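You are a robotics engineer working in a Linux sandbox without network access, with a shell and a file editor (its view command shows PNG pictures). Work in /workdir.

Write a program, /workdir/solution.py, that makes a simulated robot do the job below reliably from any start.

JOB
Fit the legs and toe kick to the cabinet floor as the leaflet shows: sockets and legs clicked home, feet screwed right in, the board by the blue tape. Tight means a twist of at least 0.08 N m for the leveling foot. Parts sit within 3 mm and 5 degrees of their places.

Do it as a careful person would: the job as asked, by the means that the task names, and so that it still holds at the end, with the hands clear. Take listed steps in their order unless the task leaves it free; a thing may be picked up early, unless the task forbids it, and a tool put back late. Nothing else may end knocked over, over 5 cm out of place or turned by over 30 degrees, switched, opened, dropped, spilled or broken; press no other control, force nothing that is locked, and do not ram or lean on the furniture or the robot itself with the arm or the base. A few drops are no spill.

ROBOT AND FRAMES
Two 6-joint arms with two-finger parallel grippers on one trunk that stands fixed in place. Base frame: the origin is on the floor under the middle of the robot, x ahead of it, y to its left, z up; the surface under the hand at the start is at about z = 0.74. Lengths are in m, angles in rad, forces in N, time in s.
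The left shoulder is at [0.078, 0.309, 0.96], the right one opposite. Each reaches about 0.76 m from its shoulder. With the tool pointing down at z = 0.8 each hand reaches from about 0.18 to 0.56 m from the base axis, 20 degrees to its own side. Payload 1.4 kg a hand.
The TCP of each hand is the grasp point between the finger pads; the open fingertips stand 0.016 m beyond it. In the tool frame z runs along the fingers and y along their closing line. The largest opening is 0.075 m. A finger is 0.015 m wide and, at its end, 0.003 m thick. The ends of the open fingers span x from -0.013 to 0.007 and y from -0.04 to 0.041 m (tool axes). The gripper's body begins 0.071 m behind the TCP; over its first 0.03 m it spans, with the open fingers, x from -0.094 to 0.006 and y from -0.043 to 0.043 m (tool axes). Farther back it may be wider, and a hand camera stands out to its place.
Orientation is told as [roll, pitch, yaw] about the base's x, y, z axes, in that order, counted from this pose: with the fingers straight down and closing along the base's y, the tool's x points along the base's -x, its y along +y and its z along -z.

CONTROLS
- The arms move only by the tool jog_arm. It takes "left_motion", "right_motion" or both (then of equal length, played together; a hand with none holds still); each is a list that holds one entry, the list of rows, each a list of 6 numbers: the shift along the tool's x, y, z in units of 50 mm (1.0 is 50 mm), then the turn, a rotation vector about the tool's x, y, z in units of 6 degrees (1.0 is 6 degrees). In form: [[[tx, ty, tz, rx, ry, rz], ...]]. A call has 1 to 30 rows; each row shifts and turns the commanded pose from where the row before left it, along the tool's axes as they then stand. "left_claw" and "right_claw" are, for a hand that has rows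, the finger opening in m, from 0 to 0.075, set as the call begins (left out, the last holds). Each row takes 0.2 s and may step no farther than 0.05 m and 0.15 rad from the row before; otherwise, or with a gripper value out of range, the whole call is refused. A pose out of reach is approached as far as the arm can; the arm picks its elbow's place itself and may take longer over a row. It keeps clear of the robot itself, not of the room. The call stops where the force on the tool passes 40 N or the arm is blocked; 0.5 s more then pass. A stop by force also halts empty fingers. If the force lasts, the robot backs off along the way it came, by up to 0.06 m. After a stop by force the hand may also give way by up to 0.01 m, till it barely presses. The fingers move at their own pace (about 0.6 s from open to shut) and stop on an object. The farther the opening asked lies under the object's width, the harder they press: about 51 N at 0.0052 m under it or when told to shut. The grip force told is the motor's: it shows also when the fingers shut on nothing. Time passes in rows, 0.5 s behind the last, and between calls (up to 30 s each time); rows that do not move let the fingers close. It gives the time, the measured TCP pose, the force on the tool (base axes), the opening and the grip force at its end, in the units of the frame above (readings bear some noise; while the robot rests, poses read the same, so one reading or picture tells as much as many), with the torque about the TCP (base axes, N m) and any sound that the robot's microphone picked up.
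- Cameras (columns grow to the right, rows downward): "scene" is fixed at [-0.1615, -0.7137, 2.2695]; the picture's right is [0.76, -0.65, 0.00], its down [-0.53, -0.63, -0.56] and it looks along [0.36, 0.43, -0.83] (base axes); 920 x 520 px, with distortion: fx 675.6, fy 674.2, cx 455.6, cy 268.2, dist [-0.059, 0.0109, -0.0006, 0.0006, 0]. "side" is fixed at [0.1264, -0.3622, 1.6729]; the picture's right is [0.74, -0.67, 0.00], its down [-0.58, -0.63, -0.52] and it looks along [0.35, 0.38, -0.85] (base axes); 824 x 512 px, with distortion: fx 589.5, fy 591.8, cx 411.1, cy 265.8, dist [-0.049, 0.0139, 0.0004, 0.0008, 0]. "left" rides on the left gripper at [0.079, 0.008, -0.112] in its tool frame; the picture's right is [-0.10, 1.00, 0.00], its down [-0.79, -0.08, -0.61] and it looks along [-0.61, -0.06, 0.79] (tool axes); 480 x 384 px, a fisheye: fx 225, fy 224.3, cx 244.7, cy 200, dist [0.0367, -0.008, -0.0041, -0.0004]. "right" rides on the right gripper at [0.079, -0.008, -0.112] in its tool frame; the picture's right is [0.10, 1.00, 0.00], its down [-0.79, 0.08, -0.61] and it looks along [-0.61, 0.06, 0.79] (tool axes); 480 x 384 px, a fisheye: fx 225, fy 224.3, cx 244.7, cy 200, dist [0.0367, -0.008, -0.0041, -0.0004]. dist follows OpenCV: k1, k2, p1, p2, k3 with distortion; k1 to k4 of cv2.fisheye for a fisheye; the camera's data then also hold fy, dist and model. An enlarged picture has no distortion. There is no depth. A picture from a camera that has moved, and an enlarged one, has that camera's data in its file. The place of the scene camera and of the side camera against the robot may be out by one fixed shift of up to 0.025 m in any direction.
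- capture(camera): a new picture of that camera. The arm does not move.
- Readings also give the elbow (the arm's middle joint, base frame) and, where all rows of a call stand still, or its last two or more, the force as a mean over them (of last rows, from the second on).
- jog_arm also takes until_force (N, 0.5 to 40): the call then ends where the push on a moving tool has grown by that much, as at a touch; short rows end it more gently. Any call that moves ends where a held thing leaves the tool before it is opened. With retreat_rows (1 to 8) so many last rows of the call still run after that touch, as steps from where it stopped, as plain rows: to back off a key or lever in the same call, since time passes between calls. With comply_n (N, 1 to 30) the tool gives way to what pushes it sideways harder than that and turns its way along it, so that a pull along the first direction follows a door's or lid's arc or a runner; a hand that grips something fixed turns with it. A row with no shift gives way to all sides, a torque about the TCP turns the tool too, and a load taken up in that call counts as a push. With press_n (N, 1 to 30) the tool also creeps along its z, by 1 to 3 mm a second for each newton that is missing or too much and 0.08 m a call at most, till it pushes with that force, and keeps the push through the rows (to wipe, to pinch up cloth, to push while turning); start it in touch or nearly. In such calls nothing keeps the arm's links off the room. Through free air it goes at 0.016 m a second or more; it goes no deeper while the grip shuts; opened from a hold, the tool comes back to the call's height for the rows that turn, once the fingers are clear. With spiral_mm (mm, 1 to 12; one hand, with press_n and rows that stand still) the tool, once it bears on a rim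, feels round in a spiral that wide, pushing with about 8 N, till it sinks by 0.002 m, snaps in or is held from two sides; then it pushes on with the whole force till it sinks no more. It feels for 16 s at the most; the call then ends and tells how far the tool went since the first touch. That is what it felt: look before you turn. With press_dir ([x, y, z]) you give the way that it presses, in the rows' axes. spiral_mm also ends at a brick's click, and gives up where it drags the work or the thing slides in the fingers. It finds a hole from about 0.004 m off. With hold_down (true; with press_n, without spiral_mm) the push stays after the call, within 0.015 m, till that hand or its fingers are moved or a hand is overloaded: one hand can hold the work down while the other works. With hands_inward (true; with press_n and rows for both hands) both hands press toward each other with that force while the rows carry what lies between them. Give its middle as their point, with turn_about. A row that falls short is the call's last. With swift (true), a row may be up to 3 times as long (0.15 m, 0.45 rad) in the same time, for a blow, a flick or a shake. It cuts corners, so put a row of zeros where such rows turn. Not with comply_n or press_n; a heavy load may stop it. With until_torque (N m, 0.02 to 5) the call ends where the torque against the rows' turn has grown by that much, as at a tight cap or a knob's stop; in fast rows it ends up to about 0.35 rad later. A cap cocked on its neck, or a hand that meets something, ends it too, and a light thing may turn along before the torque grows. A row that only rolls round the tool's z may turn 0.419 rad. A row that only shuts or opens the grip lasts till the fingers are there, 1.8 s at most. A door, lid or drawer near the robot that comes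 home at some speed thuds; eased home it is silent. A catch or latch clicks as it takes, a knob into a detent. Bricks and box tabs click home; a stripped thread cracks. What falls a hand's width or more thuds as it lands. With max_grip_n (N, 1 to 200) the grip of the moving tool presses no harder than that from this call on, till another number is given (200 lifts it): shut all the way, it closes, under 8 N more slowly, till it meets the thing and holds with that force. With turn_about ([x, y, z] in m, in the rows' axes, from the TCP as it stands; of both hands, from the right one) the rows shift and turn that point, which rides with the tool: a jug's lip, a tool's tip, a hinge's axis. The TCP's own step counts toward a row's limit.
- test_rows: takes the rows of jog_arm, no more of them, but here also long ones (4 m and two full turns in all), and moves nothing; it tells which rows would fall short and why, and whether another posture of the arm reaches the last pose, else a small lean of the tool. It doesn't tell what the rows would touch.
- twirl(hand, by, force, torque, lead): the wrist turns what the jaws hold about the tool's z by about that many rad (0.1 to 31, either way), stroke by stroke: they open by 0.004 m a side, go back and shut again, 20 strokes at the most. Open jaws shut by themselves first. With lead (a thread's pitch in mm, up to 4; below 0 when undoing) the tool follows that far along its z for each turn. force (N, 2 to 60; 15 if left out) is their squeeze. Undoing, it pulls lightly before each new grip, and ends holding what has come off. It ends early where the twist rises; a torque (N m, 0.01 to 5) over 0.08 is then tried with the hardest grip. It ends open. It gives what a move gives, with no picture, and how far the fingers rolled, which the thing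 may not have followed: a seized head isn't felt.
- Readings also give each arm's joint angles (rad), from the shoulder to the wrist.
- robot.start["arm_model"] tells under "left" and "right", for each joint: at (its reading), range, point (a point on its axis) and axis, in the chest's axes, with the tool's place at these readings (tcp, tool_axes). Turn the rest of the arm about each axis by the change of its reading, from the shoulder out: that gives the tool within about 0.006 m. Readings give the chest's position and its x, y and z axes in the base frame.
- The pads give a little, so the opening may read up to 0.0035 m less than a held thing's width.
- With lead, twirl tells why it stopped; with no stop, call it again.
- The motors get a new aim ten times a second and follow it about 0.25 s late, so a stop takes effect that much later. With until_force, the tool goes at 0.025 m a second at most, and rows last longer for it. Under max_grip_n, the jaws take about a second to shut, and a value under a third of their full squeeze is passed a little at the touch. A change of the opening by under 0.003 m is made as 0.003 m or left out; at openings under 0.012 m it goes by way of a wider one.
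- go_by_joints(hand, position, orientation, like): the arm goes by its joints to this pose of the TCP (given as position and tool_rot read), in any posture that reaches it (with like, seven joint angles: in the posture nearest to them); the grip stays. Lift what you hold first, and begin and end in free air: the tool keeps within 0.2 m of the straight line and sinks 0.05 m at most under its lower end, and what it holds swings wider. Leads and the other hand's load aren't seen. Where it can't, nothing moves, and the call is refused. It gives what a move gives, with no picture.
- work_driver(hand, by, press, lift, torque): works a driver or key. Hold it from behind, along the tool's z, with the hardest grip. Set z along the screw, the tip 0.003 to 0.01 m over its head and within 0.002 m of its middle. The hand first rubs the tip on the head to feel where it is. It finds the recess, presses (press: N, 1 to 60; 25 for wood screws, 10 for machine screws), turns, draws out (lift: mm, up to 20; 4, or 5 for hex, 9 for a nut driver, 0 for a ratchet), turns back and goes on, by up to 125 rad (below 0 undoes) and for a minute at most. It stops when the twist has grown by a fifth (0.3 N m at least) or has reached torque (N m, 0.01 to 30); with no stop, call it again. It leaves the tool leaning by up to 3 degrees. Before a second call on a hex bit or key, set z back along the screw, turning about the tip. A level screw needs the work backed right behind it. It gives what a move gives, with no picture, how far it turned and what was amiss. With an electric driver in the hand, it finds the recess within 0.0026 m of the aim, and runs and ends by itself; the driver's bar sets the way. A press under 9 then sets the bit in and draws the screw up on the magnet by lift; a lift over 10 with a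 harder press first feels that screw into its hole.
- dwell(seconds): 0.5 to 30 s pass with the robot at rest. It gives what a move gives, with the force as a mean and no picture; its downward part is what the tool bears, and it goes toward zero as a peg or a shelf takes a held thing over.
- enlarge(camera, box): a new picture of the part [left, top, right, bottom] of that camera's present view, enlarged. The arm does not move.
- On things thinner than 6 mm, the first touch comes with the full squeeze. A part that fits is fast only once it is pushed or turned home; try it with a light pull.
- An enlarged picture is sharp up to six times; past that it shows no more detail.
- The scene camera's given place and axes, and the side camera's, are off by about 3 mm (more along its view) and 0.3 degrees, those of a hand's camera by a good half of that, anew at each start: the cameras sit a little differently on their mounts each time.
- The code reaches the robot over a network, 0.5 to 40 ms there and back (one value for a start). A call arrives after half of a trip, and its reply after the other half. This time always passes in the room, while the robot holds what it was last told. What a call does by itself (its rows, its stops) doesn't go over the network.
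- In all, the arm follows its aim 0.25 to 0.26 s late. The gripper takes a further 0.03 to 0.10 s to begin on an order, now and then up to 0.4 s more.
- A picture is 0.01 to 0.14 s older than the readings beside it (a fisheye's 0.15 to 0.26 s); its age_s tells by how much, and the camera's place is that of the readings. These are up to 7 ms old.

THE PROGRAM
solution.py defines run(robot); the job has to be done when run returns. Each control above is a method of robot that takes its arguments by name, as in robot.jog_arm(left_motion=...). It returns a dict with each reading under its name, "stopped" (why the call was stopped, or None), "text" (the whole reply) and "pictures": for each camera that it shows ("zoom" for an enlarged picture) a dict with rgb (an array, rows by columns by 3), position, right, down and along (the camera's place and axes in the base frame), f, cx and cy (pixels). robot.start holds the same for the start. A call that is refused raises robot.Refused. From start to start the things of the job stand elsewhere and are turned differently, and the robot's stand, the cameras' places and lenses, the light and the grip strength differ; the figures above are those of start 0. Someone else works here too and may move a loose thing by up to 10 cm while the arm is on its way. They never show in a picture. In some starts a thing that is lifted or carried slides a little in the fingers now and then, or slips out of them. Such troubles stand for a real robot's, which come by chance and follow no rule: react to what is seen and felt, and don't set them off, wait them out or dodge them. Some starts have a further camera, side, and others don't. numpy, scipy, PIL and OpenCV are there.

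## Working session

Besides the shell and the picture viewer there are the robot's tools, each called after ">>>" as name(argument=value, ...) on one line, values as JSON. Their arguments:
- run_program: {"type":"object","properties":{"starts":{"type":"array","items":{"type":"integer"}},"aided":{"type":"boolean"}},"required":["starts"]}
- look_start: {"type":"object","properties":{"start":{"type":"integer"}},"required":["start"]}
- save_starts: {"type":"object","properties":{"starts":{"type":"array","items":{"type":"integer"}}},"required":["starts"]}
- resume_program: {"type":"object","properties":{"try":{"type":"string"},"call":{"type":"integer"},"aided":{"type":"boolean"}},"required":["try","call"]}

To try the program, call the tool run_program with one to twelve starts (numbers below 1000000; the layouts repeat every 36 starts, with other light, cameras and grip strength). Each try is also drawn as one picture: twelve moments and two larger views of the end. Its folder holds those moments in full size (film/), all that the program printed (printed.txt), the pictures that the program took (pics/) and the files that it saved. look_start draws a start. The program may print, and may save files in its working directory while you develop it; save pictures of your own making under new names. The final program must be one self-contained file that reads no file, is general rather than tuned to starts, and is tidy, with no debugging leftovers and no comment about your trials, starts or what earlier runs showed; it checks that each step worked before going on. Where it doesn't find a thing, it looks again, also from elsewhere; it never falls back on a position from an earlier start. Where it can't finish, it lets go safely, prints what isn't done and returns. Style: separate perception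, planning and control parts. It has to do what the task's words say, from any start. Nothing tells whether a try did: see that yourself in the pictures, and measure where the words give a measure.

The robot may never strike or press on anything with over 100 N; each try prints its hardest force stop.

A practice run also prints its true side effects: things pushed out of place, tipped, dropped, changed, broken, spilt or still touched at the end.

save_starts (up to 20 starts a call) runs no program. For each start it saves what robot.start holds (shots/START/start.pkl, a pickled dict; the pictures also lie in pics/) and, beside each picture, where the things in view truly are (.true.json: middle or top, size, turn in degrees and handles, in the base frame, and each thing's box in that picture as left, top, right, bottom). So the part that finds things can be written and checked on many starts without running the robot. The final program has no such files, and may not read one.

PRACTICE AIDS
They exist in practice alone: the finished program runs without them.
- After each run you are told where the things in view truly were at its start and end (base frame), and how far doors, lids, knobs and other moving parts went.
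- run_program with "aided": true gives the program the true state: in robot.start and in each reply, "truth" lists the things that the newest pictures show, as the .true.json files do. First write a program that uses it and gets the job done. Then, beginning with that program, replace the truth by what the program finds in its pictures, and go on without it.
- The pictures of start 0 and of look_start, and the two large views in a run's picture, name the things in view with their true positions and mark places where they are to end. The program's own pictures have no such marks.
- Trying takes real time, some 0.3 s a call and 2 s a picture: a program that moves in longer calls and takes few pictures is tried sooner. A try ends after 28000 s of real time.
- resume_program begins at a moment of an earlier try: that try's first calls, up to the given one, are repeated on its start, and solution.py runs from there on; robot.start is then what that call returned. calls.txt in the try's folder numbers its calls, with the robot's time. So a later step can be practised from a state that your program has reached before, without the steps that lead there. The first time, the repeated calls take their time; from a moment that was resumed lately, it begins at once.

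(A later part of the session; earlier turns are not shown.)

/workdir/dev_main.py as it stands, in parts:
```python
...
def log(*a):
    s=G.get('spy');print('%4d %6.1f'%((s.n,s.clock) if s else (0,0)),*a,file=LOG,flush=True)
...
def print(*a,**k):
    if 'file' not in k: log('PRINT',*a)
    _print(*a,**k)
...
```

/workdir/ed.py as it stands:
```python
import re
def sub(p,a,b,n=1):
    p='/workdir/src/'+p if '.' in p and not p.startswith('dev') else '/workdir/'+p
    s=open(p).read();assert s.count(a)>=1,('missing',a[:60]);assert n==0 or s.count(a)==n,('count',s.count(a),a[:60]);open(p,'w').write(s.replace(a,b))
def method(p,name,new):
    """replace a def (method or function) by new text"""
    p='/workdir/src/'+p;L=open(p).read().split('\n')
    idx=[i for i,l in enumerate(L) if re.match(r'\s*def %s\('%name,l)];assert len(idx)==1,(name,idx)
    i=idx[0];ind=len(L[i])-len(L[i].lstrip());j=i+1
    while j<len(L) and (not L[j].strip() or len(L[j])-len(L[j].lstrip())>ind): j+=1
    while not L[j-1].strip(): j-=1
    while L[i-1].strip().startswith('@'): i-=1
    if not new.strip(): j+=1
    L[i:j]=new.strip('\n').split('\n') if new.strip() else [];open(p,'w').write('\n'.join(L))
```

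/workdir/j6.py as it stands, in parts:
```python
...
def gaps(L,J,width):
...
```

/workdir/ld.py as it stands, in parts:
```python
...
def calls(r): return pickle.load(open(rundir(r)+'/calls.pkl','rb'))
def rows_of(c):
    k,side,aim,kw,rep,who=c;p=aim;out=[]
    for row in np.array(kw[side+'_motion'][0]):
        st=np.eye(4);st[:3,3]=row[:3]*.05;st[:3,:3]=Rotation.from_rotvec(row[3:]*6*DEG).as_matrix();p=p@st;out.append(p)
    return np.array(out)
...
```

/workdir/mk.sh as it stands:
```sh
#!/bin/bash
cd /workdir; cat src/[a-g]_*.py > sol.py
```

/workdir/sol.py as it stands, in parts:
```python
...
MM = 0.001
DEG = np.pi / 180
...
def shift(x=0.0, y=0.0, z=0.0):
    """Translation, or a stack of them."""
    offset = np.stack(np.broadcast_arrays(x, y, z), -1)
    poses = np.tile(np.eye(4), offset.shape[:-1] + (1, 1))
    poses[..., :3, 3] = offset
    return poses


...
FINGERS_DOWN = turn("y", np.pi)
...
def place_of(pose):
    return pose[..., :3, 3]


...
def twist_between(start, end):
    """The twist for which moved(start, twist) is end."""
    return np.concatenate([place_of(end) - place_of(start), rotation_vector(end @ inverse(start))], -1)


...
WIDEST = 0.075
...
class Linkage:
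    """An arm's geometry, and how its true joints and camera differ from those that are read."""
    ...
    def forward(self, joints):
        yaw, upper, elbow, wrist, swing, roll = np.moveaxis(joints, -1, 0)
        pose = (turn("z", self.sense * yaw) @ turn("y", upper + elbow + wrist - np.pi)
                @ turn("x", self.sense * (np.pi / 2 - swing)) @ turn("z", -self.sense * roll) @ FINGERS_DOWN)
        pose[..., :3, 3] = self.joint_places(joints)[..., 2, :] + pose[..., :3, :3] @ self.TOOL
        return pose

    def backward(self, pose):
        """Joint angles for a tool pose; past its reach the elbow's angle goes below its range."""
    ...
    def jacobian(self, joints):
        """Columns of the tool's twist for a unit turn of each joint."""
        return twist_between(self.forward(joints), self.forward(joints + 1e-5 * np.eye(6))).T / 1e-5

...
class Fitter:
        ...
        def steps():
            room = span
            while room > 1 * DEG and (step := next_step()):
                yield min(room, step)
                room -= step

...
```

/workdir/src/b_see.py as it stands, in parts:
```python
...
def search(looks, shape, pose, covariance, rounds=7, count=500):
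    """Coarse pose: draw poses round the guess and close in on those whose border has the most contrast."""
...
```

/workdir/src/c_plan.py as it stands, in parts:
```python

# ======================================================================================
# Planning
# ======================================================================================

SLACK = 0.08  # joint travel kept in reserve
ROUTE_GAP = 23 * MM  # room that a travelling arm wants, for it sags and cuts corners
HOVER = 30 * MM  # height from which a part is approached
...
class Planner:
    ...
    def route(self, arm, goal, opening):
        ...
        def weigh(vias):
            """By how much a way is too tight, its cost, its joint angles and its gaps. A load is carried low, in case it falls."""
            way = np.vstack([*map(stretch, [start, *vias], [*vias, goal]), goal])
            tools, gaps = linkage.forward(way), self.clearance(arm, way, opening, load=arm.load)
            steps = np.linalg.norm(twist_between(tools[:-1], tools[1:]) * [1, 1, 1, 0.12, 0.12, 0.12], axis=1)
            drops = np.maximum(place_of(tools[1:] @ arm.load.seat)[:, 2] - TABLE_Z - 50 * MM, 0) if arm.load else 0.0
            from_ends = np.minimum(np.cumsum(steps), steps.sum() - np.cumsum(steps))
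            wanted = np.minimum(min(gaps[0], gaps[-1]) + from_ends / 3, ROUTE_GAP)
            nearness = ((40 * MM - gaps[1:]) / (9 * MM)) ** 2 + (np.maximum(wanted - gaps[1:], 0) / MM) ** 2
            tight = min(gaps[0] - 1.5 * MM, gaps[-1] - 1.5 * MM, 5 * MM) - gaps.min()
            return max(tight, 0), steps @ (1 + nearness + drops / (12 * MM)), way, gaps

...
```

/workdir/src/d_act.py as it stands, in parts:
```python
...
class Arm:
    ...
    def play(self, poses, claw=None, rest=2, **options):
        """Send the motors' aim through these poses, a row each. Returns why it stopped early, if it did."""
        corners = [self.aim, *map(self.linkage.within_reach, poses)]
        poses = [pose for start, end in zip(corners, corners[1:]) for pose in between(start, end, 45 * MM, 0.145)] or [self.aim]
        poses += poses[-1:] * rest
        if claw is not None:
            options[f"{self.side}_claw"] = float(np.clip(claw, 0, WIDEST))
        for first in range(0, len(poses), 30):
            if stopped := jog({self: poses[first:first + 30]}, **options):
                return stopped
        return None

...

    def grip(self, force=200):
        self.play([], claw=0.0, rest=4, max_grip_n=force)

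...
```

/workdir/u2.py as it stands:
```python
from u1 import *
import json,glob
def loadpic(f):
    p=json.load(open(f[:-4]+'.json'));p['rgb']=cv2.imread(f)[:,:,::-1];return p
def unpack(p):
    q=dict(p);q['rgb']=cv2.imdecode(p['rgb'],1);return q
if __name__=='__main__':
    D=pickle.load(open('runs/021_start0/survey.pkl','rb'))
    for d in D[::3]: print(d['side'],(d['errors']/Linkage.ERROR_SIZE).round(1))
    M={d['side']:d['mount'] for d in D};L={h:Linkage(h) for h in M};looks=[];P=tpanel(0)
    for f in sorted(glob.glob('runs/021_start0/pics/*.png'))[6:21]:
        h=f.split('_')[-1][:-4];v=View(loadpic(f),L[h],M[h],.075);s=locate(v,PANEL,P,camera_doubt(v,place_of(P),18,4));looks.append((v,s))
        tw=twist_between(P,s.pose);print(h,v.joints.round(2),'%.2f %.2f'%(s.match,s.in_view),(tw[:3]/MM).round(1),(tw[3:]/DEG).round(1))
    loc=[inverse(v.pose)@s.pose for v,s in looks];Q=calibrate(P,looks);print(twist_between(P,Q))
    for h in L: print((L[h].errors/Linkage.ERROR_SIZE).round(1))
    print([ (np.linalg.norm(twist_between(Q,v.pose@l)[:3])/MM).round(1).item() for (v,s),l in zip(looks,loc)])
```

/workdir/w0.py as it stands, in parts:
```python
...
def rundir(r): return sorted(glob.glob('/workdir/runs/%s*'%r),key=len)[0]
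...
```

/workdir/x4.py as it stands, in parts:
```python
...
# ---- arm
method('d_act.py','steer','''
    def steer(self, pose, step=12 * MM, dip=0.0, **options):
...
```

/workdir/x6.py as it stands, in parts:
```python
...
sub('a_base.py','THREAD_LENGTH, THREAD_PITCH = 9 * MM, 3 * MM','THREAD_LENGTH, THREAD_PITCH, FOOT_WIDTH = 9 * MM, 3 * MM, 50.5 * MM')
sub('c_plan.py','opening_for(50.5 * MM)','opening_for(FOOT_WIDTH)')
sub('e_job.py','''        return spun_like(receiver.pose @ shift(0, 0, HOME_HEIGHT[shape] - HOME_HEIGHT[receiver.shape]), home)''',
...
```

```bash
cd /workdir; ls runs 2>/dev/null | tail -3; cat lg.sh; cat w0.py; cat j7.py; cat j8.py; cat j3.py
```

```text
063_start204
063_start207
063_start209
#!/bin/bash
# lg.sh run from to [see]
f=$(ls -d /workdir/runs/$1*|head -1)/log.txt
if [ -z "$4" ]; then awk -v a=$2 -v b=$3 '$1>=a && $1<=b' $f | grep -v -e " see " -e "CHECKP" -e back_off; else awk -v a=$2 -v b=$3 '$1>=a && $1<=b' $f; fi | sed -E 's/^ *([0-9]+) +[0-9.]+ +/\1 /; s/the force on the tool changed.*\| None/force/; s/^([0-9]+) ! .*(force)/\1 !\2/; s/ +/ /g; s/F\[ /F[/' | sed -E "s/socket\(/s(/g; s/leg\(/l(/g; s/foot\(/f(/g; s/clip\(/c(/g; s/cabinet floor/panel/; s/height_of_load/hgt/" | cut -c1-150
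from u2 import *
import os
SHAPES={s.name:s for s in (FITTED_CLIP,CLIP_RING,CLIP_CHANNEL,PANEL,SOCKET,LEG,FOOT,CLIP,BOARD,LEAFLET,RACK,ROBOT_BEAM,HAND,LINK)}
def rundir(r): return sorted(glob.glob('/workdir/runs/%s*'%r),key=len)[0]
def pics(r): return sorted([f for f in glob.glob(rundir(r)+'/pics/*.png') if not os.path.basename(f).startswith('000_')],key=lambda f:int(os.path.basename(f).split('_')[0]))
def views(r): return pickle.load(open(rundir(r)+'/views.pkl','rb'))
def remake(r,d):
    L=Linkage(d['side']);L.errors=d['errors'];v=View(loadpic(pics(r)[d['pic']-1]),L,d['mount'],d['width'])
    if 'cam' in d: v.pose=d['cam']
    return v,SHAPES[d['shape']],[Thing(SHAPES[n],p) for n,p in d['others']]
def show(r,ks,n=3,name='a',size=400):
    V=views(r);ims=[]
    for k in ks:
        ds=[d for d in V if d['pic']==k]
        if ds:
            X=[(remake(r,d),d) for d in ds];v=X[0][0][0];im=draw(v,[(x[1],d['pose'],x[2]) for x,d in X],size/v.size[1])
        else: im=cv2.imread(pics(r)[k-1]);im=cv2.resize(im,None,fx=size/im.shape[0],fy=size/im.shape[0],interpolation=cv2.INTER_AREA)
        cv2.putText(im,str(k),(5,20),0,.7,(0,0,255),2);ims.append(im)
    sheet(ims,n,name)
if __name__=='__main__':
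    import sys;show(sys.argv[1],eval(sys.argv[2]),*map(eval,sys.argv[3:4]),size=int(sys.argv[4]) if len(sys.argv)>4 else 400)
from ld import *
import glob,re,collections
for d in sorted(glob.glob('runs/063*')):
    r=d.split('/')[1];last=-99
    for c in calls(r):
        k=[x for x in c[4] if 'out of reach' in x]
        if k:
            h=c[1];rep=c[4];t=rep[k[0]];J=Linkage(h).backward(rows_of(c)[-1])
            m=re.findall(r'row \d+: (.*?); short by (\S+) m and (\S+) rad',t)
            if c[0]-last>12: print(r[-3:],c[0],h[0],c[5],J.round(2),(np.array(rep[h+'_position'])/MM).round(),t[:14],m[-1] if m else t)
            last=c[0]
from ld import *
import glob,re
def G2(L,J,width):
    tool=L.forward(J);balls=hand_balls(width)
    P=apply(tool,balls[:,:3]);R=balls[:,3]
    beam=ROBOT_BEAM.distance(P)-R
    elbow=L.joint_places(J)[:,:1];base=L.base
    seg=base-[0,0,.05]+np.linspace(0,1,5)[:,None]*(elbow-base+[0,0,.05])
    D=np.linalg.norm(P[:,:,None]-seg[:,None],axis=-1)-R[:,None]
    D[...,:2]-=22*MM
    return beam,D
ok=[];bad=[]
for d in sorted(glob.glob('runs/0[56]*')):
    r=d.split('/')[1]
    try: C=calls(r)
    except: continue
    for c in C:
        k=[x for x in c[4] if 'out of reach' in x];h=c[1];rep=c[4];L=Linkage(h)
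        if rep['stopped']: continue
        J=L.backward(rows_of(c))
        if k:
            t=rep[k[0]]
            if 'body' not in t: continue
            J=J[[int(t.split()[1].strip(','))-1]]
        b,D=G2(L,J,rep[h+'_width'])
        x=(r[:3]+r[9:],c[0],b.min()/MM,np.unravel_index(b.argmin(),b.shape)[1],D.min()/MM-50,np.unravel_index(D.argmin(),D.shape)[1:],J[-1].round(2))
        (bad if k else ok).append(x)
def p(x): print(x[0],x[1],'beam %.0f b%d up %.0f'%x[2:5],tuple(map(int,x[5])),x[6])
print('ok beam');seen=set()
for x in sorted(ok,key=lambda x:x[2])[:150]:
    if (x[0],x[1]//30) not in seen and x[2]<16: seen.add((x[0],x[1]//30));p(x)
print('ok up');seen=set()
for x in sorted(ok,key=lambda x:x[4])[:150]:
    if (x[0],x[1]//30) not in seen and x[4]<4: seen.add((x[0],x[1]//30));p(x)
print('bad');seen=set()
for x in bad:
    if (x[0],x[1]//100) not in seen: seen.add((x[0],x[1]//100));p(x)
import re,glob,numpy as np
for d in sorted(glob.glob('runs/063*')):
    L=open(d+'/log.txt').read().split('\n');tot=0;small=0
    for i,l in enumerate(L):
        m=re.search(r'^\s*(\d+).*see (#\d+) cabinet floor m(\S+) d(\S+) v(\S+) \[(.*?)\]\[(.*?)\]',l)
        if m:
            t=np.array(m[6].split(),float);tot+=1;small+=float(m[5])<.2
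            if float(m[3])<.7 or (np.hypot(*t[:2])>8 and float(m[5])<.3): print(d[-3:],m[1],m[2],m[3],m[4],m[5],t,m[7],'|',L[i+1][12:75].strip())
    print(d[-3:],tot,small)
```

```bash
cd /workdir; python - <<'E'
from w0 import *
import re,glob
for d in sorted(glob.glob(rundir('063_start197')+'/../063_start*')):
    L=open(d+'/log.txt').read().split('\n')
    for l in L:
        m=re.search(r'seat (\S+) (\S+) \[(\S+) (\S+) (\S+)\]',l)
        if m:
            j=np.linalg.norm([float(x) for x in m.groups()[2:]])
            if j>7: print(d[-8:],'%.1f'%j,l[:150])
E
```

```text
start197 35.8  270  391.2    seat 0.4 True [26.3 -2.5 -24.2][0.4 1.0 -0.6]  T[22.9 23.7 7.3] t4/2
start197 7.6  273  394.9    seat 0.4 True [5.6 0.1 -5.1][-0.4 1.5 0.8]  T[29.0 27.6 9.8] t2/1
start202 7.4  343  488.3    seat 0.4 True [-4.0 0.1 6.2][-0.0 7.3 -0.1]  T[-5.5 4.6 -2.6] t3/7
```

```bash
cd /workdir; for r in 183 195; do echo == $r; grep -n -e PRINT -e "find_missing" runs/063_start$r/log.txt | cut -c1-110 | head -50; done; grep -h "PRINT" runs/063_start*/log.txt | sed -E 's/^ *[0-9]+ +[0-9.]+ +//' | sort | uniq -c | sort -rn | head -40
```

```text
== 183
4:  70  116.8 find_missing
229: 284  409.4 PRINT Setback: a leg is not where it was.
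236: 290  419.7 find_missing
238: 299  432.8 PRINT Setback: a leg is not where it was.
245: 305  443.3 find_missing
247: 315  458.4 PRINT Setback: a leg is not where it was.
254: 321  468.5 find_missing
256: 331  483.2 PRINT Setback: a leg is not where it was.
263: 337  493.2 find_missing
265: 346  506.1 PRINT Setback: a leg is not where it was.
272: 352  516.4 find_missing
274: 361  530.0 PRINT Setback: a leg is not where it was.
281: 367  540.3 find_missing
283: 376  553.9 PRINT Setback: a leg is not where it was.
290: 382  563.9 find_missing
292: 391  577.6 PRINT Setback: a leg is not where it was.
295: 397  585.7 PRINT Not done: the leg at the right tape-side hole.
296: 397  585.7 PRINT Not done: the leg at the left tape-side hole.
297: 397  585.7 PRINT Not done: the leg at the right plain hole.
298: 397  585.7 PRINT Not done: the leg at the left plain hole.
299: 397  585.7 PRINT Not done: the foot at the right tape-side hole.
300: 397  585.7 PRINT Not done: the foot at the left tape-side hole.
301: 397  585.7 PRINT Not done: the foot at the right plain hole.
302: 397  585.7 PRINT Not done: the foot at the left plain hole.
303: 397  585.7 PRINT Not done: the board.
== 195
4:  76  133.4 find_missing
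304: 357  552.2 PRINT Setback: a leg is not where it was.
311: 366  567.0 find_missing
315: 373  584.9 PRINT Setback: a leg is not where it was.
322: 382  599.6 find_missing
326: 389  627.9 PRINT Setback: a leg is not where it was.
333: 399  643.6 find_missing
337: 406  672.6 PRINT Setback: a leg is not where it was.
344: 415  687.4 find_missing
958:1006 1608.7 PRINT Setback: the hand has strayed from the foot.
1286:1318 2162.7 PRINT Setback: the right arm fell short of its goal.
1380:1440 2419.1 PRINT Setback: the board leans in its clips.
1461:1555 2647.0 PRINT Setback: the board leans in its clips.
1546:1631 2778.6 PRINT Setback: the board is not in its channels.
1665:1791 3077.0 PRINT Setback: the board leans in its clips.
1746:1909 3311.4 PRINT Setback: the board leans in its clips.
1827:2027 3547.2 PRINT Setback: the board leans in its clips.
1908:2143 3780.1 PRINT Setback: the board leans in its clips.
1911:2149 3793.1 PRINT Not done: the board.
     25 PRINT Setback: the board leans in its clips.
     17 PRINT Setback: a foot is not where it was.
     16 PRINT Setback: a leg is not where it was.
     11 PRINT Setback: the hand has strayed from the foot.
      8 PRINT Not done: the board.
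      6 PRINT Setback: the right arm fell short of its goal.
      5 PRINT Setback: something is in the fingers' way to the foot.
      4 PRINT Done: the sockets, clips, legs, feet and the board are fitted.
      3 PRINT Setback: the left arm fell short of its goal.
      3 PRINT Setback: the foot did not go right home.
      3 PRINT Not done: the foot at the left plain hole.
      2 PRINT Setback: the foot did not come up with the hand.
      2 PRINT Not done: the foot at the right plain hole.
      1 PRINT Setback: the leg in the hand can't be made out.
      1 PRINT Setback: the leg did not go right home.
      1 PRINT Setback: the left arm did not get through (stopped in row 20 (left hand): the held thing left the tool; the commanded pose is now the measured one).
      1 PRINT Setback: the cabinet floor is not where it was.
      1 PRINT Setback: the board is not in its channels.
      1 PRINT Setback: a clip lies otherwise than it seemed.
      1 PRINT Not done: the leg at the right tape-side hole.
      1 PRINT Not done: the leg at the right plain hole.
      1 PRINT Not done: the leg at the left tape-side hole.
      1 PRINT Not done: the leg at the left plain hole.
      1 PRINT Not done: the foot at the right tape-side hole.
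      1 PRINT Not done: the foot at the left tape-side hole.
```

```bash
cd /workdir; for d in runs/063_start*; do echo "== ${d: -3} $(grep -c 'leans in' $d/log.txt) $(tail -1 $d/log.txt | cut -c1-30) $(grep -c square_clips $d/log.txt)"; grep -e "gauge_left_board" $d/log.txt | tail -12 | sed -E 's/^ *([0-9]+) +[0-9.]+ +gauge_left_board >/\1/' | cut -c1-100 | tail -5; done
```

```text
== 181 0 1371 2067.3 CHECKPOINT end 1
1310 [2.2 4.6 -0.3][-6.5 0.1 -0.0] T:board[2.0 120.0 51.0] t7 y0
1322 [-1.0 6.0 -0.7][-8.8 0.0 -0.1] T:board[-1.0 121.0 51.0] t9 y0
1333 [-1.4 5.6 -1.4][-7.7 -0.0 -0.0] T:board[-1.0 121.0 51.0] t9 y0
1365 [-1.3 1.7 -0.6][-1.2 0.0 -0.1] T:board[-1.0 117.0 53.0] t1 y0
== 183 0  397  585.7 CHECKPOINT end 0
== 187 8 2514 4238.7 CHECKPOINT end 48
2364 [0.6 4.3 -1.4][-5.8 -0.0 -0.0] T:board[-0.0 120.2 52.0] t7 y0
2391 [0.6 4.3 -1.3][-5.8 -0.0 -0.0] T:board[-0.0 120.2 52.0] t7 y0
2429 [0.8 4.4 -1.1][-5.7 -0.1 -0.0] T:board[-0.0 120.2 52.0] t6 y0
2468 [1.1 3.5 -1.0][-4.3 -0.0 -0.0] T:board[-0.0 118.8 52.0] t5 y0
2507 [1.1 3.7 -1.0][-4.5 -0.0 -0.0] T:board[-0.0 118.8 52.0] t5 y0
== 190 0 1502 2365.6 CHECKPOINT end 1
1453 [-0.7 5.6 -0.8][-8.1 -0.0 0.0] T:board[-0.5 121.3 52.0] t8 y0
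1464 [-0.9 3.5 -0.9][-5.0 0.0 -0.0] T:board[-0.3 119.3 52.0] t6 y0
1496 [-0.8 0.9 -0.6][-0.6 -0.0 -0.0] T:board[-0.1 116.3 53.0] t1 y0
== 191 4 1938 3307.6 CHECKPOINT end 19
1816 [1.4 6.8 -1.5][-8.9 -0.0 0.1] T:board[2.0 124.0 51.0] t10 y0
1839 [1.3 6.9 -1.5][-8.9 -0.0 0.1] T:board[2.0 124.0 51.0] t10 y0
1870 [1.3 6.6 -1.5][-8.6 -0.0 0.1] T:board[2.0 123.0 51.0] t9 y0
1901 [1.3 6.7 -1.5][-8.7 -0.0 0.0] T:board[2.0 123.0 51.0] t10 y0
1932 [1.2 6.6 -1.6][-8.5 -0.0 0.1] T:board[2.0 123.0 51.0] t9 y0
== 195 6 2149 3793.1 CHECKPOINT end 19
2027 [0.6 2.8 -0.5][-2.1 -0.0 0.0] T:board[-0.1 118.1 52.0] t2 y1
2050 [0.5 2.9 -0.8][-2.4 -0.0 0.0] T:board[-0.1 118.1 52.0] t2 y1
2082 [0.5 2.9 -0.8][-2.6 -0.0 0.0] T:board[-0.2 119.1 52.0] t2 y1
2113 [0.5 2.7 -0.5][-2.1 -0.0 0.0] T:board[-0.1 118.1 52.0] t2 y1
2143 [0.5 2.7 -0.8][-2.2 0.0 0.0] T:board[-0.1 118.1 52.0] t2 y1
== 197 0 1649 2428.9 CHECKPOINT end 0
== 198 7 2224 3880.2 CHECKPOINT end 22
2102 [-0.8 10.3 -0.4][-12.5 -0.1 0.1] T:board[1.0 129.0 50.0] t14 y2
2125 [-0.6 10.4 -0.5][-12.6 -0.1 0.1] T:board[1.0 129.0 50.0] t14 y2
2156 [-0.1 10.5 -0.6][-12.7 -0.1 0.1] T:board[1.0 129.0 50.0] t14 y2
2187 [-0.5 10.5 -0.6][-12.6 -0.1 0.1] T:board[1.0 129.0 50.0] t14 y2
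2218 [-0.5 10.5 -0.6][-12.7 -0.1 0.1] T:board[1.0 129.0 50.0] t14 y2
== 202 0 1294 2004.4 CHECKPOINT end 1
1235 [1.5 2.8 -0.8][-4.5 0.1 -0.1] T:board[3.1 118.0 52.0] t5 y0
1247 [0.7 2.6 -0.3][-4.2 0.1 -0.0] T:board[2.1 118.0 52.0] t5 y0
1258 [0.8 2.8 -1.2][-4.0 -0.0 -0.1] T:board[2.1 118.0 52.0] t5 y0
1288 [0.7 1.0 -0.7][-0.6 -0.0 -0.1] T:board[2.0 116.0 53.0] t1 y0
== 204 0 1446 2233.8 CHECKPOINT end 1
1397 [-0.9 5.1 -0.7][-7.5 0.0 -0.1] T:board[-0.9 120.0 52.0] t8 y0
1408 [-1.5 2.5 -1.3][-3.7 -0.0 -0.0] T:board[-0.9 118.0 52.0] t4 y0
1440 [-1.6 1.0 -0.8][-0.6 -0.0 -0.0] T:board[-1.0 116.0 53.0] t1 y0
== 207 0 1381 2010.7 CHECKPOINT end 0
== 209 0 1100 1699.1 CHECKPOINT end 0
```

```bash
cd /workdir; python - <<'E'
from ed import *
# A
sub('d_act.py','''            options[f"{self.side}_claw"] = float(np.clip(claw, 0, WIDEST))
''','''            options[f"{self.side}_claw"] = float(np.clip(claw, 0, WIDEST))
            if claw < self.width - 3 * MM:
                options.setdefault("max_grip_n", FULL_GRIP)  # else the last limit holds, and a low one slows the fingers
''')
sub('d_act.py','def grip(self, force=200):','def grip(self, force=FULL_GRIP):')
sub('d_act.py','''# ======================================================================================


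def jog(''','''# ======================================================================================

FULL_GRIP = 200  # N


def jog(''')
# B
sub('c_plan.py','''            from_ends = np.minimum(np.cumsum(steps), steps.sum() - np.cumsum(steps))
            wanted = np.minimum(min(gaps[0], gaps[-1]) + from_ends / 3, ROUTE_GAP)
            nearness = ((40 * MM - gaps[1:]) / (9 * MM)) ** 2 + (np.maximum(wanted - gaps[1:], 0) / MM) ** 2
            tight = min(gaps[0] - 1.5 * MM, gaps[-1] - 1.5 * MM, 5 * MM) - gaps.min()
''','''            from_ends, end_gaps = np.abs(np.cumsum(steps) - [[0], [steps.sum()]]), gaps[[0, -1], None]
            wanted = np.minimum((end_gaps + from_ends / 3).min(0), ROUTE_GAP)
            needed = np.minimum((end_gaps + np.maximum(from_ends - 40 * MM, 0) / 3).min(0) - 1.5 * MM, 5 * MM)
            nearness = ((40 * MM - gaps[1:]) / (9 * MM)) ** 2 + (np.maximum(wanted - gaps[1:], 0) / MM) ** 2
            tight = (needed - gaps[1:]).max()
''')
E
./lg.sh 063_start191 1560 1680 | head -90
```

```text
1563 post_watcher > [190.6 -216.0 301.1]
1566 post_watcher > [396.1 6.4 324.4]
1568 gauge_left_board > [0.5 6.9 -1.2][-8.8 -0.1 0.2] T:board[1.0 123.0 51.0] t10 y0
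1568 square_clips
1581 go > [6.0 0.1 -1.5] [('[6.5 1.7 -0.5]', 0.0), ('[9.3 3.1 1.6]', 0.0)]
1582 go > [6.0 0.1 -8.0] [('[6.1 2.6 -8.7]', 0.0), ('[9.4 2.5 -5.4]', 0.0)]
1583 go > [6.0 0.1 -8.0] [('[7.2 2.8 -9.2]', 0.0), ('[9.5 2.5 -5.4]', 0.0)]
1584 go > [5.0 0.0 -8.0] [('[6.1 2.0 -8.8]', 0.0), ('[8.4 2.7 -5.5]', 0.0)]
1585 go > [1.0 0.0 -8.0] [('[2.2 -1.1 -8.5]', 0.0), ('[4.7 2.8 -6.7]', 0.0)]
1586 go > [-12.0 -0.1 -6.9] [('[-10.4 0.4 -7.6]', 0.0), ('[-11.6 -0.3 -9.8]', 0.0)]
1595 post_watcher > [189.8 -214.3 301.0]
1598 post_watcher > [394.6 6.7 324.3]
1600 gauge_left_board > [0.5 7.1 -1.3][-9.0 -0.1 0.1] T:board[1.0 123.0 51.0] t10 y0
1600 square_clips
1613 go > [6.0 0.0 -1.5] [('[7.0 0.9 -0.9]', 0.0), ('[8.6 3.4 -0.5]', 0.0)]
1614 go > [6.0 0.0 -8.0] [('[6.8 1.9 -8.8]', 0.0), ('[9.1 3.7 -6.6]', 0.0)]
1615 go > [6.0 0.0 -8.0] [('[7.5 2.6 -9.6]', 0.0), ('[9.2 3.5 -6.6]', 0.0)]
1616 go > [5.0 0.0 -8.0] [('[6.7 1.7 -9.1]', 0.0), ('[8.8 3.3 -6.4]', 0.0)]
1617 go > [1.0 0.0 -8.0] [('[0.7 -0.8 -9.8]', 0.0), ('[4.3 2.7 -7.3]', 0.0)]
1618 go > [-12.0 -0.1 -7.0] [('[-11.4 -1.3 -8.7]', 0.0), ('[-10.1 -1.2 -10.0]', 0.0)]
1627 post_watcher > [190.0 -216.7 301.5]
1630 post_watcher > [396.0 6.3 324.3]
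1632 gauge_left_board > [0.6 7.0 -1.3][-8.8 -0.1 0.1] T:board[1.0 123.0 51.0] t10 y0
1632 PRINT Setback: the board leans in its clips.
1636 check_panel
1639 check_panel > [376.3 272.8 757.3]-89.8
1639 find_board
1643 post_watcher > [396.4 5.7 325.2]
1645 find_board > [0.9 116.0 8.2][-8.7 -0.2 0.3] T:board[1.0 123.0 51.0] t10 y0
1650 post_watcher > [222.6 -272.8 335.7]
1653 post_watcher > [395.6 6.3 324.9]
1655 gauge_left_board > [0.5 7.0 -1.4][-8.7 -0.1 0.2] T:board[1.0 123.0 51.0] t10 y0
1655 square_clips
1667 go > [6.0 0.0 -1.5] [('[7.9 1.7 -0.3]', 0.0), ('[8.8 2.3 1.3]', 0.0)]
1668 go > [6.0 0.0 -8.0] [('[7.8 3.8 -9.0]', 0.0), ('[8.8 2.6 -6.2]', 0.0)]
1669 go > [6.0 0.0 -8.0] [('[8.5 3.2 -9.1]', 0.0), ('[9.1 2.2 -6.2]', 0.0)]
1670 go > [5.0 0.0 -8.0] [('[6.9 2.4 -9.1]', 0.0), ('[8.7 2.4 -6.1]', 0.0)]
1671 go > [1.0 0.0 -8.0] [('[0.9 -0.7 -9.7]', 0.0), ('[4.7 2.4 -6.7]', 0.0)]
1672 go > [-12.0 -0.1 -7.0] [('[-11.9 0.2 -8.5]', 0.0), ('[-11.1 -0.6 -10.1]', 0.0)]
```

```bash
cd /workdir; cat i2.py; cat i1.py; cat j1.py
```

```text
from ld import *
r=sys.argv[1];a,b=int(sys.argv[2]),int(sys.argv[3]);job=load(r,a)
for c in calls(r):
    if a<=c[0]<=b:
        h=c[1];L=Linkage(h);rows=rows_of(c);rep=c[4];j=np.array(rep[h+'_joint angles'])[[0,1,3,4,5,6]]
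        print(c[0],h,c[5],'aim',(place_of(rows[-1])/MM).round(0),'got',(np.array(rep[h+'_position'])/MM).round(0),'J',j.round(2),'dJ',(L.backward(rows[-1])-j).round(2),'F',np.round(rep[h+'_force']),'w',rep[h+'_width'],str(rep['stopped'])[:50] if rep['stopped'] else '')
from ld import *
r='063_start191';job=load(r,1271);C={c[0]:c for c in calls(r)}
setarm(job,C[1293]);R=job.arms[1];P=job.world.panel.pose
print(R.linkage.errors/Linkage.ERROR_SIZE)
for n in (1294,1295):
  print(C[n][1],C[n][5]);rows=rows_of(C[n]);J=R.linkage.backward(rows)
  g=job.planner.clearance(R,J,0.0);g2=job.planner.clearance(R,J,.075)
  for j,a,b in zip(J,g,g2):
    T=inverse(P)@R.linkage.true_pose(j);print((apply(T,FINGERTIP)/MM).round(0),T[:3,2].round(2),T[:3,0].round(2),'%.1f %.1f'%(a/MM,b/MM))
  print(C[n][4])
j=J[-1:]
print('alone',job.planner.clearance(R,j,0.0,alone=True))
for t in job.world.things(): print(t.shape.name,(apply(inverse(P),t.middle)/MM).round(0),job.planner.clearance(R,j,0.0,[x for x in job.world.things() if x is not t],alone=True))
L=job.arms[0];print(L.joints,apply(inverse(P),L.linkage.joint_places(L.joints))/MM,apply(inverse(P),R.linkage.joint_places(j[0]))/MM,(inverse(P)@L.pose).round(2))
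import re,glob,numpy as np
out={'socket':[],'leg':[]}
for d in sorted(glob.glob('runs/06[23]*')):
    try: L=open(d+'/log.txt').read().split('\n')
    except: continue
    cur=None
    for l in L:
        m=re.match(r'\s*(\d+)\s+[\d.]+ (.*)',l)
        if not m: continue
        n,t=int(m[1]),m[2].strip()
        if t.startswith('CHECKPOINT'): kind=t[11:]
        if t.startswith('insert '): cur=[d[-3:],n,kind];bottom=None;snap=False;deep=0;F=0
        elif cur is not None:
            g=re.match(r'go > (\S+?)/(\d+)N( wig)? d (\S+)',t)
            if g:
                cur.append('%s%s>%s'%(g[1] if g[2]=='0' else g[2]+'N','w' if g[3] else '',g[4]))
                if g[2]=='0': bottom=float(g[1])-1
                deep=float(g[4]);F=int(g[2])
            elif t.startswith('!'): cur.append('S' if 'snap' in t else '!' if 'force' in t else '?');snap|='snap' in t
            elif t.startswith(('leave','PRINT')):
                k=kind.split()[0]
                if k in out and bottom:
                    out[k].append((round(deep-bottom),F))
                    if not snap or len(cur)>17: print(*cur)
                cur=None
for k in out: print(k,sorted(out[k]))
```

```bash
cd /workdir; ./lg.sh 063_start191 1225 1345 | grep -v -e post_watcher -e "^[0-9]* go >" | head -50; echo; python i2.py 063_start191 1283 1300 | cut -c1-200
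```

```text
1225 gauge_held_board > [-0.6 -0.7 30.2][-0.3 0.5 0.1] F[0. 0. -2.] T:board[0.0 116.0 82.0] t1 y0
1235 gauge_held_board > [0.5 0.1 2.4][-0.3 0.2 0.0] F[-2. -0. -3.] T:board[1.0 117.0 54.0] t0 y0
1241 gauge_left_board > [1.1 5.5 -0.2][-7.8 0.1 -0.1] T:board[1.0 122.0 52.0] t9 y0
1252 gauge_left_board > [0.9 4.3 -1.3][-6.0 -0.0 -0.0] T:board[1.0 121.0 52.0] t7 y0
1252 square_clips
1260 PRINT Setback: the right arm fell short of its goal.
1266 check_panel
1271 check_panel > [375.8 273.6 757.6]-89.7
1271 find_board
1277 find_board > [1.6 115.8 7.9][-6.6 -0.2 0.1] T:board[2.0 122.0 51.0] t7 y0
1287 gauge_left_board > [1.4 5.2 -1.4][-6.6 -0.1 0.1] T:board[2.0 122.0 51.0] t7 y0
1287 square_clips
1295 PRINT Setback: the right arm fell short of its goal.
1301 check_panel
1306 check_panel > [375.7 273.0 757.5]-89.8
1306 find_board
1312 find_board > [0.7 115.7 8.3][-9.9 -0.2 0.4] T:board[1.0 124.0 51.0] t11 y1
1322 gauge_left_board > [0.5 7.6 -1.2][-9.6 -0.2 0.2] T:board[1.0 124.0 51.0] t11 y1
1322 square_clips

1284 right travel aim [ 422.   -2. 1045.] got [ 424.   -4. 1044.] J [ 0.58  0.52  0.97  1.18  1.15 -0.58] dJ [ 0.   -0.   -0.    0.   -0.01 -0.01] F [-3. -1. -1.] w 0.075 
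1288 left travel aim [382. 466. 834.] got [380. 468. 835.] J [-0.72  0.4   2.03  0.55  1.31  1.23] dJ [ 0.01  0.    0.   -0.   -0.01  0.01] F [0. 0. 2.] w 0.0 
1289 left travel aim [405. 426. 793.] got [403. 428. 793.] J [-0.64  0.5   2.18  0.2   1.17  1.25] dJ [ 0.01  0.    0.   -0.01 -0.01  0.02] F [-0.  0.  1.] w 0.0 
1291 left steer aim [415. 428. 782.] got [413. 431. 783.] J [-0.64  0.55  2.15  0.16  1.16  1.27] dJ [ 0.01  0.01 -0.   -0.   -0.01  0.01] F [ 0. -0.  1.] w 0.0 
1293 left steer aim [418. 429. 782.] got [416. 431. 782.] J [-0.63  0.56  2.14  0.16  1.16  1.28] dJ [ 0.01  0.   -0.01 -0.   -0.01  0.01] F [-1.  1. -0.] w 0.0 
1294 right travel aim [437. 119. 870.] got [444. 115. 874.] J [ 1.    1.    0.88  0.87  1.94 -1.09] dJ [ 0.01  0.01 -0.01  0.01 -0.02  0.02] F [-0.  2.  6.] w 0.0 
1295 right travel aim [416. 126. 803.] got [449. 122. 860.] J [ 1.04  1.08  0.91  0.72  2.17 -1.01] dJ [-0.    0.04  0.03  0.04 -0.24  0.06] F [-13.  -7.  33.] w 0.0 
1296 left glide aim [419. 430. 782.] got [417. 432. 782.] J [-0.63  0.56  2.14  0.16  1.16  1.28] dJ [ 0.01  0.   -0.   -0.   -0.    0.01] F [-0. -1. -1.] w 0.0 
1297 left glide aim [419. 431. 782.] got [417. 432. 782.] J [-0.63  0.56  2.13  0.16  1.16  1.28] dJ [ 0.01  0.   -0.   -0.   -0.    0.01] F [-2. -1.  0.] w 0.0 
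1298 left glide aim [419. 431. 827.] got [418. 432. 825.] J [-0.63  0.44  2.1   0.32  1.16  1.28] dJ [ 0.   -0.   -0.    0.01 -0.    0.  ] F [ 1. -1. -1.] w 0.0 
1299 right glide aim [447. 124. 861.] got [458. 129. 871.] J [ 1.04  1.05  0.94  0.62  2.19 -1.04] dJ [ 0.01  0.01 -0.01  0.07 -0.03  0.02] F [3. 4. 4.] w 0.0 
1300 right glide aim [456. 130. 873.] got [460. 129. 872.] J [ 1.04  1.04  0.96  0.6   2.2  -1.04] dJ [ 0.   -0.01  0.01  0.01 -0.02 -0.  ] F [3. 6. 1.] w 0.0 
```

```bash
cd /workdir; grep -n -e square_clips -e PRINT -e "gauge_left" -e "!" runs/063_start198/log.txt | awk -F: '$1>1150' | head -24 | cut -c1-150; echo;  grep -n -e square_clips -e PRINT -e "gauge_left" -e "!" runs/063_start195/log.txt | awk -F: '$1>1240' | head -24 | cut -c1-150
```

```text
1246:1281 1941.4       ! 2 (left hand): the force on the tool changed by as much as w | None 
1333:1366 2107.4     gauge_left_board > [-1.4 4.9 -0.7][-7.2 0.0 -0.1] T:board[0.0 121.0 52.0] t8 y0
1345:1378 2125.2     gauge_left_board > [1.0 4.7 -0.8][-7.2 0.1 -0.1] T:board[1.0 121.0 52.0] t8 y0
1353:1389 2148.8     gauge_left_board > [1.2 4.7 -1.4][-6.6 -0.1 0.0] T:board[1.0 120.0 52.0] t7 y0
1354:1389 2148.8 square_clips
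1357:1396 2168.5       !  | pop [[-4.1, 5.5, 24.7]]
1358:1396 2168.5 PRINT Setback: the right arm fell short of its goal.
1361:1401 2176.6       ! 3 (right hand): the held thing left the tool; the commanded  | None 
1395:1422 2224.0     gauge_left_board > [-0.4 10.8 -0.6][-13.2 -0.1 0.1] T:board[1.0 129.0 50.0] t15 y2
1396:1422 2224.0 square_clips
1414:1453 2287.3     gauge_left_board > [-0.2 10.2 -0.5][-12.4 -0.1 0.1] T:board[1.0 128.0 51.0] t14 y2
1415:1453 2287.3 square_clips
1433:1484 2354.2     gauge_left_board > [-0.6 10.3 -0.5][-12.5 -0.1 0.1] T:board[1.0 129.0 51.0] t14 y2
1434:1484 2354.2 square_clips
1452:1515 2418.4     gauge_left_board > [-0.4 10.3 -0.6][-12.5 -0.1 0.1] T:board[1.0 129.0 50.0] t14 y2
1453:1515 2418.4 PRINT Setback: the board leans in its clips.
1490:1538 2464.4     gauge_left_board > [-0.4 10.4 -0.5][-12.5 -0.1 0.1] T:board[1.0 129.0 50.0] t14 y2
1491:1538 2464.4 square_clips
1509:1569 2528.5     gauge_left_board > [-0.6 10.2 -0.5][-12.4 -0.1 0.1] T:board[1.0 129.0 50.0] t14 y2
1510:1569 2528.5 square_clips
1528:1600 2592.9     gauge_left_board > [-0.7 10.2 -0.5][-12.3 -0.1 0.1] T:board[1.0 129.0 50.0] t14 y2
1529:1600 2592.9 square_clips
1547:1631 2656.8     gauge_left_board > [-0.7 10.1 -0.5][-12.2 -0.1 0.1] T:board[1.0 129.0 50.0] t14 y2
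1548:1631 2656.8 PRINT Setback: the board leans in its clips.

1262:1287 2093.0     gauge_left_board > [1.2 2.3 -0.7][-3.6 0.0 -0.0] T:board[-0.1 118.1 52.0] t4 y0
1274:1299 2110.8     gauge_left_board > [0.7 2.9 -0.7][-4.6 0.0 -0.0] T:board[-0.1 118.1 52.0] t5 y0
1282:1310 2134.6     gauge_left_board > [0.6 5.7 -1.4][-7.6 -0.0 -0.0] T:board[-0.2 121.1 52.0] t8 y0
1283:1310 2134.6 square_clips
1286:1318 2162.7 PRINT Setback: the right arm fell short of its goal.
1322:1345 2219.9     gauge_left_board > [0.8 5.5 -1.5][-6.7 -0.0 0.1] T:board[-0.2 121.1 51.0] t7 y1
1323:1345 2219.9 square_clips
1341:1376 2283.1     gauge_left_board > [1.3 4.6 -1.3][-4.9 -0.0 0.1] T:board[-0.2 120.1 52.0] t5 y1
1342:1376 2283.1 square_clips
1360:1408 2352.1     gauge_left_board > [1.3 5.4 -1.6][-6.5 -0.0 0.1] T:board[-0.2 121.1 51.0] t7 y1
1361:1408 2352.1 square_clips
1379:1440 2419.1     gauge_left_board > [1.2 5.4 -1.6][-6.5 -0.0 0.1] T:board[-0.2 121.1 51.0] t7 y1
1380:1440 2419.1 PRINT Setback: the board leans in its clips.
1403:1463 2455.2     gauge_left_board > [1.3 5.3 -1.5][-6.5 -0.0 0.1] T:board[-0.2 121.1 51.0] t7 y1
1404:1463 2455.2 square_clips
1422:1493 2516.9     gauge_left_board > [1.2 4.2 -1.2][-4.3 -0.0 0.1] T:board[-0.2 120.1 52.0] t4 y1
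1423:1493 2516.9 square_clips
1441:1524 2583.0     gauge_left_board > [1.0 3.9 -1.1][-3.8 -0.0 0.1] T:board[-0.2 119.1 52.0] t4 y1
1442:1524 2583.0 square_clips
1460:1555 2647.0     gauge_left_board > [0.9 3.7 -1.1][-3.6 -0.0 0.1] T:board[-0.2 119.1 52.0] t4 y1
1461:1555 2647.0 PRINT Setback: the board leans in its clips.
1531:1615 2756.6       ! 9 (left hand): the force on the tool changed by as much as w | None 
1546:1631 2778.6 PRINT Setback: the board is not in its channels.
1574:1660 2824.2       ! 9 (left hand): the force on the tool changed by as much as w | None 
```

```bash
cd /workdir; cat > k1.py <<'E'
from ld import *
import glob
np.set_printoptions(precision=2,suppress=True,linewidth=160)
for r in ('063_start181','063_start202','063_start204','063_start190'):
    X=[];Y=[];E=[];W=[]
    for c in calls(r):
        h=c[1];rep=c[4];L=Linkage(h)
        if rep['stopped'] or any('out of reach' in k for k in rep) or c[5] not in('go','bear','press','swing','glide','travel','steer','stroke','wiggle'): continue
        aim=rows_of(c)[-1];P=shift(*rep[h+'_position']);P[:3,:3]=Rotation.from_euler('xyz',rep[h+'_tool_rot']).as_matrix()@FINGERS_DOWN[:3,:3]
        J=L.backward(P);F=np.r_[rep.get(h+'_mean force') or rep[h+'_force'],rep[h+'_wrist_torque']]
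        tau=-L.jacobian(J).T@F;X.append(tau);Y.append(L.backward(aim)-J)
        E.append(twist_between(aim,L.forward(J+L.MOTOR_GIVE*tau)));W.append(np.linalg.norm(F[:3]))
    X,Y,E,W=map(np.array,(X,Y,E,W))
    print(r,len(X),[round(1/np.polyfit(X[:,i],Y[:,i],1)[0],1) for i in range(6)],[round(np.polyfit(X[:,i],Y[:,i],1)[1]/DEG,2) for i in range(6)])
    for m in (W<8,W>=8):
        print('  ',m.sum(),np.median(E[m],0)/np.r_[[MM]*3,[DEG]*3],np.percentile(np.abs(E[m]),90,axis=0)/np.r_[[MM]*3,[DEG]*3])
E
./mk.sh; python k1.py; python j7.py | cut -c1-170
```

```text
063_start181 686 [np.float64(-197.1), np.float64(301.8), np.float64(-4212.5), np.float64(40.0), np.float64(19.7), np.float64(48.8)] [np.float64(0.2), np.float64(-0.13), np.float64(0.09), np.float64(0.0), np.float64(0.15), np.float64(0.16)]
   585 [-0.25  0.95 -0.27 -0.15  0.25 -0.03] [14.19  8.02  4.    1.88  3.29  0.7 ]
   101 [ 0.56  1.48 -1.77 -0.04  0.16  0.38] [12.25  7.27  4.16  1.62  2.93  0.92]
063_start202 630 [np.float64(3752.4), np.float64(434.9), np.float64(444.8), np.float64(49.2), np.float64(19.0), np.float64(34.2)] [np.float64(0.04), np.float64(-0.15), np.float64(0.18), np.float64(-0.08), np.float64(0.14), np.float64(-0.1)]
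   545 [-0.42  0.28 -0.03 -0.07  0.17  0.04] [16.84  8.18  5.58  2.08  4.05  0.79]
   85 [-0.93 -0.51 -0.74 -0.23  0.29  0.29] [13.7   5.79  4.74  1.5   3.2   0.93]
063_start204 728 [np.float64(19192.9), np.float64(492.8), np.float64(427.5), np.float64(69.6), np.float64(18.7), np.float64(33.2)] [np.float64(-0.1), np.float64(-0.13), np.float64(-0.08), np.float64(0.3), np.float64(-0.03), np.float64(-0.09)]
   636 [-0.32 -0.09 -1.2   0.1   0.08 -0.01] [17.7   9.24  6.25  2.21  4.36  0.79]
   92 [-3.12 -0.49 -2.35  0.09  1.04  0.25] [14.74  8.79  5.63  2.15  3.37  0.86]
063_start190 753 [np.float64(412.8), np.float64(434.7), np.float64(938.5), np.float64(46.7), np.float64(16.4), np.float64(29.3)] [np.float64(-0.08), np.float64(0.01), np.float64(-0.06), np.float64(0.36), np.float64(-0.17), np.float64(-0.09)]
   648 [-0.8   0.44 -0.24  0.22  0.21  0.03] [18.81  9.38  8.82  2.47  4.81  0.75]
   105 [-7.6   1.12 -3.6  -0.11  1.69  0.1 ] [16.48  9.31  9.52  2.79  3.14  0.58]
197 510 l travel [-1.31 -0.67  2.48  1.25  1.27 -1.25] [ 96. 422. 921.] row 4 (row 4:  ("the arm would meet the robot's body", '0.012', '0.07')
197 1221 l bear [-1.56 -0.44  2.63  0.55  1.76  0.34] [ 46. 511. 872.] row 4 (row 4:  ("the arm would meet the robot's body", '0.003', '0.017')
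198 464 l bear [ 0.38  0.04  2.75 -0.14  2.03  0.57] [367. 251. 831.] row 3 (row 3:  ("the arm would meet the robot's body", '0.005', '0.017')
209 625 l travel [ 1.26  1.05  0.91  0.98  1.5  -0.54] [ 231. -178.  814.] row 18 (row 18 ("the arm would meet the robot's body", '0.005', '0.0')
209 960 l travel [ 1.3   1.    1.1   0.37  1.55 -0.04] [ 218. -282.  842.] row 12 (row 12 ("the arm would meet the robot's body", '0.009', '0.0')
```

```bash
cd /workdir; python - <<'E'
from ld import *
np.set_printoptions(precision=1,suppress=True,linewidth=160)
for r,a,b in (('063_start197',1217,1236),('063_start198',461,470)):
  for c in calls(r):
    if a<=c[0]<=b:
        h=c[1];rep=c[4];rows=rows_of(c);k=[x for x in rep if 'out of reach' in x]
        print(c[0],c[5],len(rows),place_of(c[2])/MM,place_of(rows[-1])/MM,np.array(rep[h+'_position'])/MM,np.round(rep[h+'_force']),rep[k[0]][:330] if k else '')
E
```

```text
1217 bear 3 [ 46.  508.3 866.3] [ 46.3 504.9 864.9] [ 46.9 513.  867.2] [1. 2. 1.] 
1218 bear 3 [ 46.3 504.9 864.9] [ 46.3 504.9 865.2] [ 46.9 513.  867.2] [0. 2. 3.] 
1219 glide 2 [ 46.3 504.9 865.2] [ 45.3 512.5 870.6] [ 45.9 514.  870.2] [1. 2. 1.] 
1220 glide 1 [ 45.3 512.5 870.6] [ 44.3 512.6 872.7] [ 45.5 513.1 872.5] [ 1.  0. -1.] 
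1221 bear 27 [ 44.3 512.6 872.7] [ 44.6 499.  869.1] [ 46.4 511.1 872.4] [ 1. -1. -0.] row 4 (row 4: the arm would meet the robot's body; short by 0.003 m and 0.017 rad)
1222 bear 3 [ 44.6 499.  869.1] [ 44.6 499.  870. ] [ 46.4 511.1 872.4] [ 0. -0. -0.] 
1223 bear 3 [ 44.6 499.  870. ] [ 44.4 502.7 871.6] [ 45.9 510.8 872.9] [ 1.  2. -0.] 
1224 bear 4 [ 44.4 502.7 871.6] [ 44.9 493.6 867.9] [ 46.7 510.8 873. ] [ 0.  1. -1.] row 2 (row 2: the arm would meet the robot's body; short by 0.005 m and 0.017 rad)
1225 bear 3 [ 44.9 493.6 867.9] [ 44.9 493.6 868.7] [ 46.7 510.8 873. ] [-0.  1. -1.] 
1226 glide 3 [ 44.9 493.6 868.7] [ 45.1 510.6 876.9] [ 45.9 514.1 876.6] [ 1.  1. -0.] 
1227 glide 1 [ 45.1 510.6 876.9] [ 44.3 512.7 879.1] [ 45.5 516.1 879.2] [1. 1. 1.] 
1228 bear 27 [ 44.3 512.7 879.1] [ 44.5 500.3 874.5] [ 44.4 511.  876.6] [ 2.  2. -1.] row 10 (row 10: the arm would meet the robot's body; short by 0.005 m and 0.017 rad)
1229 bear 3 [ 44.5 500.3 874.5] [ 44.5 500.3 872.9] [ 44.1 510.8 875.3] [1. 0. 2.] 
1230 bear 4 [ 44.5 500.3 872.9] [ 44.3 504.5 873.6] [ 44.4 511.7 874.4] [ 0. -2. -2.] 
1231 bear 5 [ 44.3 504.5 873.6] [ 44.8 494.  867.5] [ 45.  510.5 872.2] [ 1.  1. -0.] row 3 (row 3: the arm would meet the robot's body; short by 0.004 m and 0.017 rad)
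1232 bear 4 [ 44.8 494.  867.5] [ 45.  487.6 863.4] [ 44.4 510.8 872. ] [ 3.  0. -1.] row 1 (row 1: the arm would meet the robot's body; short by 0.003 m and 0.017 rad)
1233 bear 3 [ 45.  487.6 863.4] [ 45.  487.6 863.7] [ 44.5 510.8 872. ] [1. 0. 0.] 
1234 glide 4 [ 45.  487.6 863.7] [ 42.9 511.  876.4] [ 43.2 516.1 879.7] [ 2. -2.  1.] 
1235 glide 1 [ 42.9 511.  876.4] [ 41.6 514.7 882.2] [ 39.7 526.  887.6] [ 1.  0. -1.] 
1236 let_go 5 [ 41.6 514.7 882.2] [ 41.6 514.7 882.2] [ 38.9 526.7 888.2] [ 0.  0. -1.] 
461 bear 6 [365.2 251.1 829.6] [352.8 251.8 820.6] [373.1 249.6 836.7] [3. 1. 3.] 
462 bear 5 [352.8 251.8 820.6] [339.9 252.7 810.2] [370.9 249.7 835. ] [5. 2. 6.] 
463 bear 5 [339.9 252.7 810.2] [326.4 253.8 800.8] [369.7 249.8 833.4] [ 3.  0. 11.] 
464 bear 5 [326.4 253.8 800.8] [312.3 255.  792.3] [367.4 251.  831. ] [ 3.  1. 15.] row 3 (row 3: the arm would meet the robot's body; short by 0.005 m and 0.017 rad)
465 bear 4 [312.3 255.  792.3] [297.9 256.4 783.8] [367.4 251.  831.1] [ 3.  0. 15.] row 1 (row 1: the arm would meet the robot's body; short by 0.009 m and 0.035 rad)
466 bear 3 [297.9 256.4 783.8] [291.9 257.  782. ] [367.4 251.  831. ] [ 3.  1. 15.] row 1 (row 1: the arm would meet the robot's body; short by 0.006 m and 0.035 rad)
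467 bear 3 [291.9 257.  782. ] [291.9 257.  782.3] [367.4 251.  831. ] [ 1.  0. 15.] 
468 glide 13 [291.9 257.  782.3] [371.7 250.7 838.7] [374.7 251.7 846.7] [-6.  0. -1.] 
469 glide 2 [371.7 250.7 838.7] [374.7 253.2 849.3] [378.6 253.5 857.6] [-1. -1. -2.] 
470 bear 29 [374.7 253.2 849.3] [348.1 257.3 831.4] [372.9 252.6 856.3] [ 1.  1. -1.] 
```

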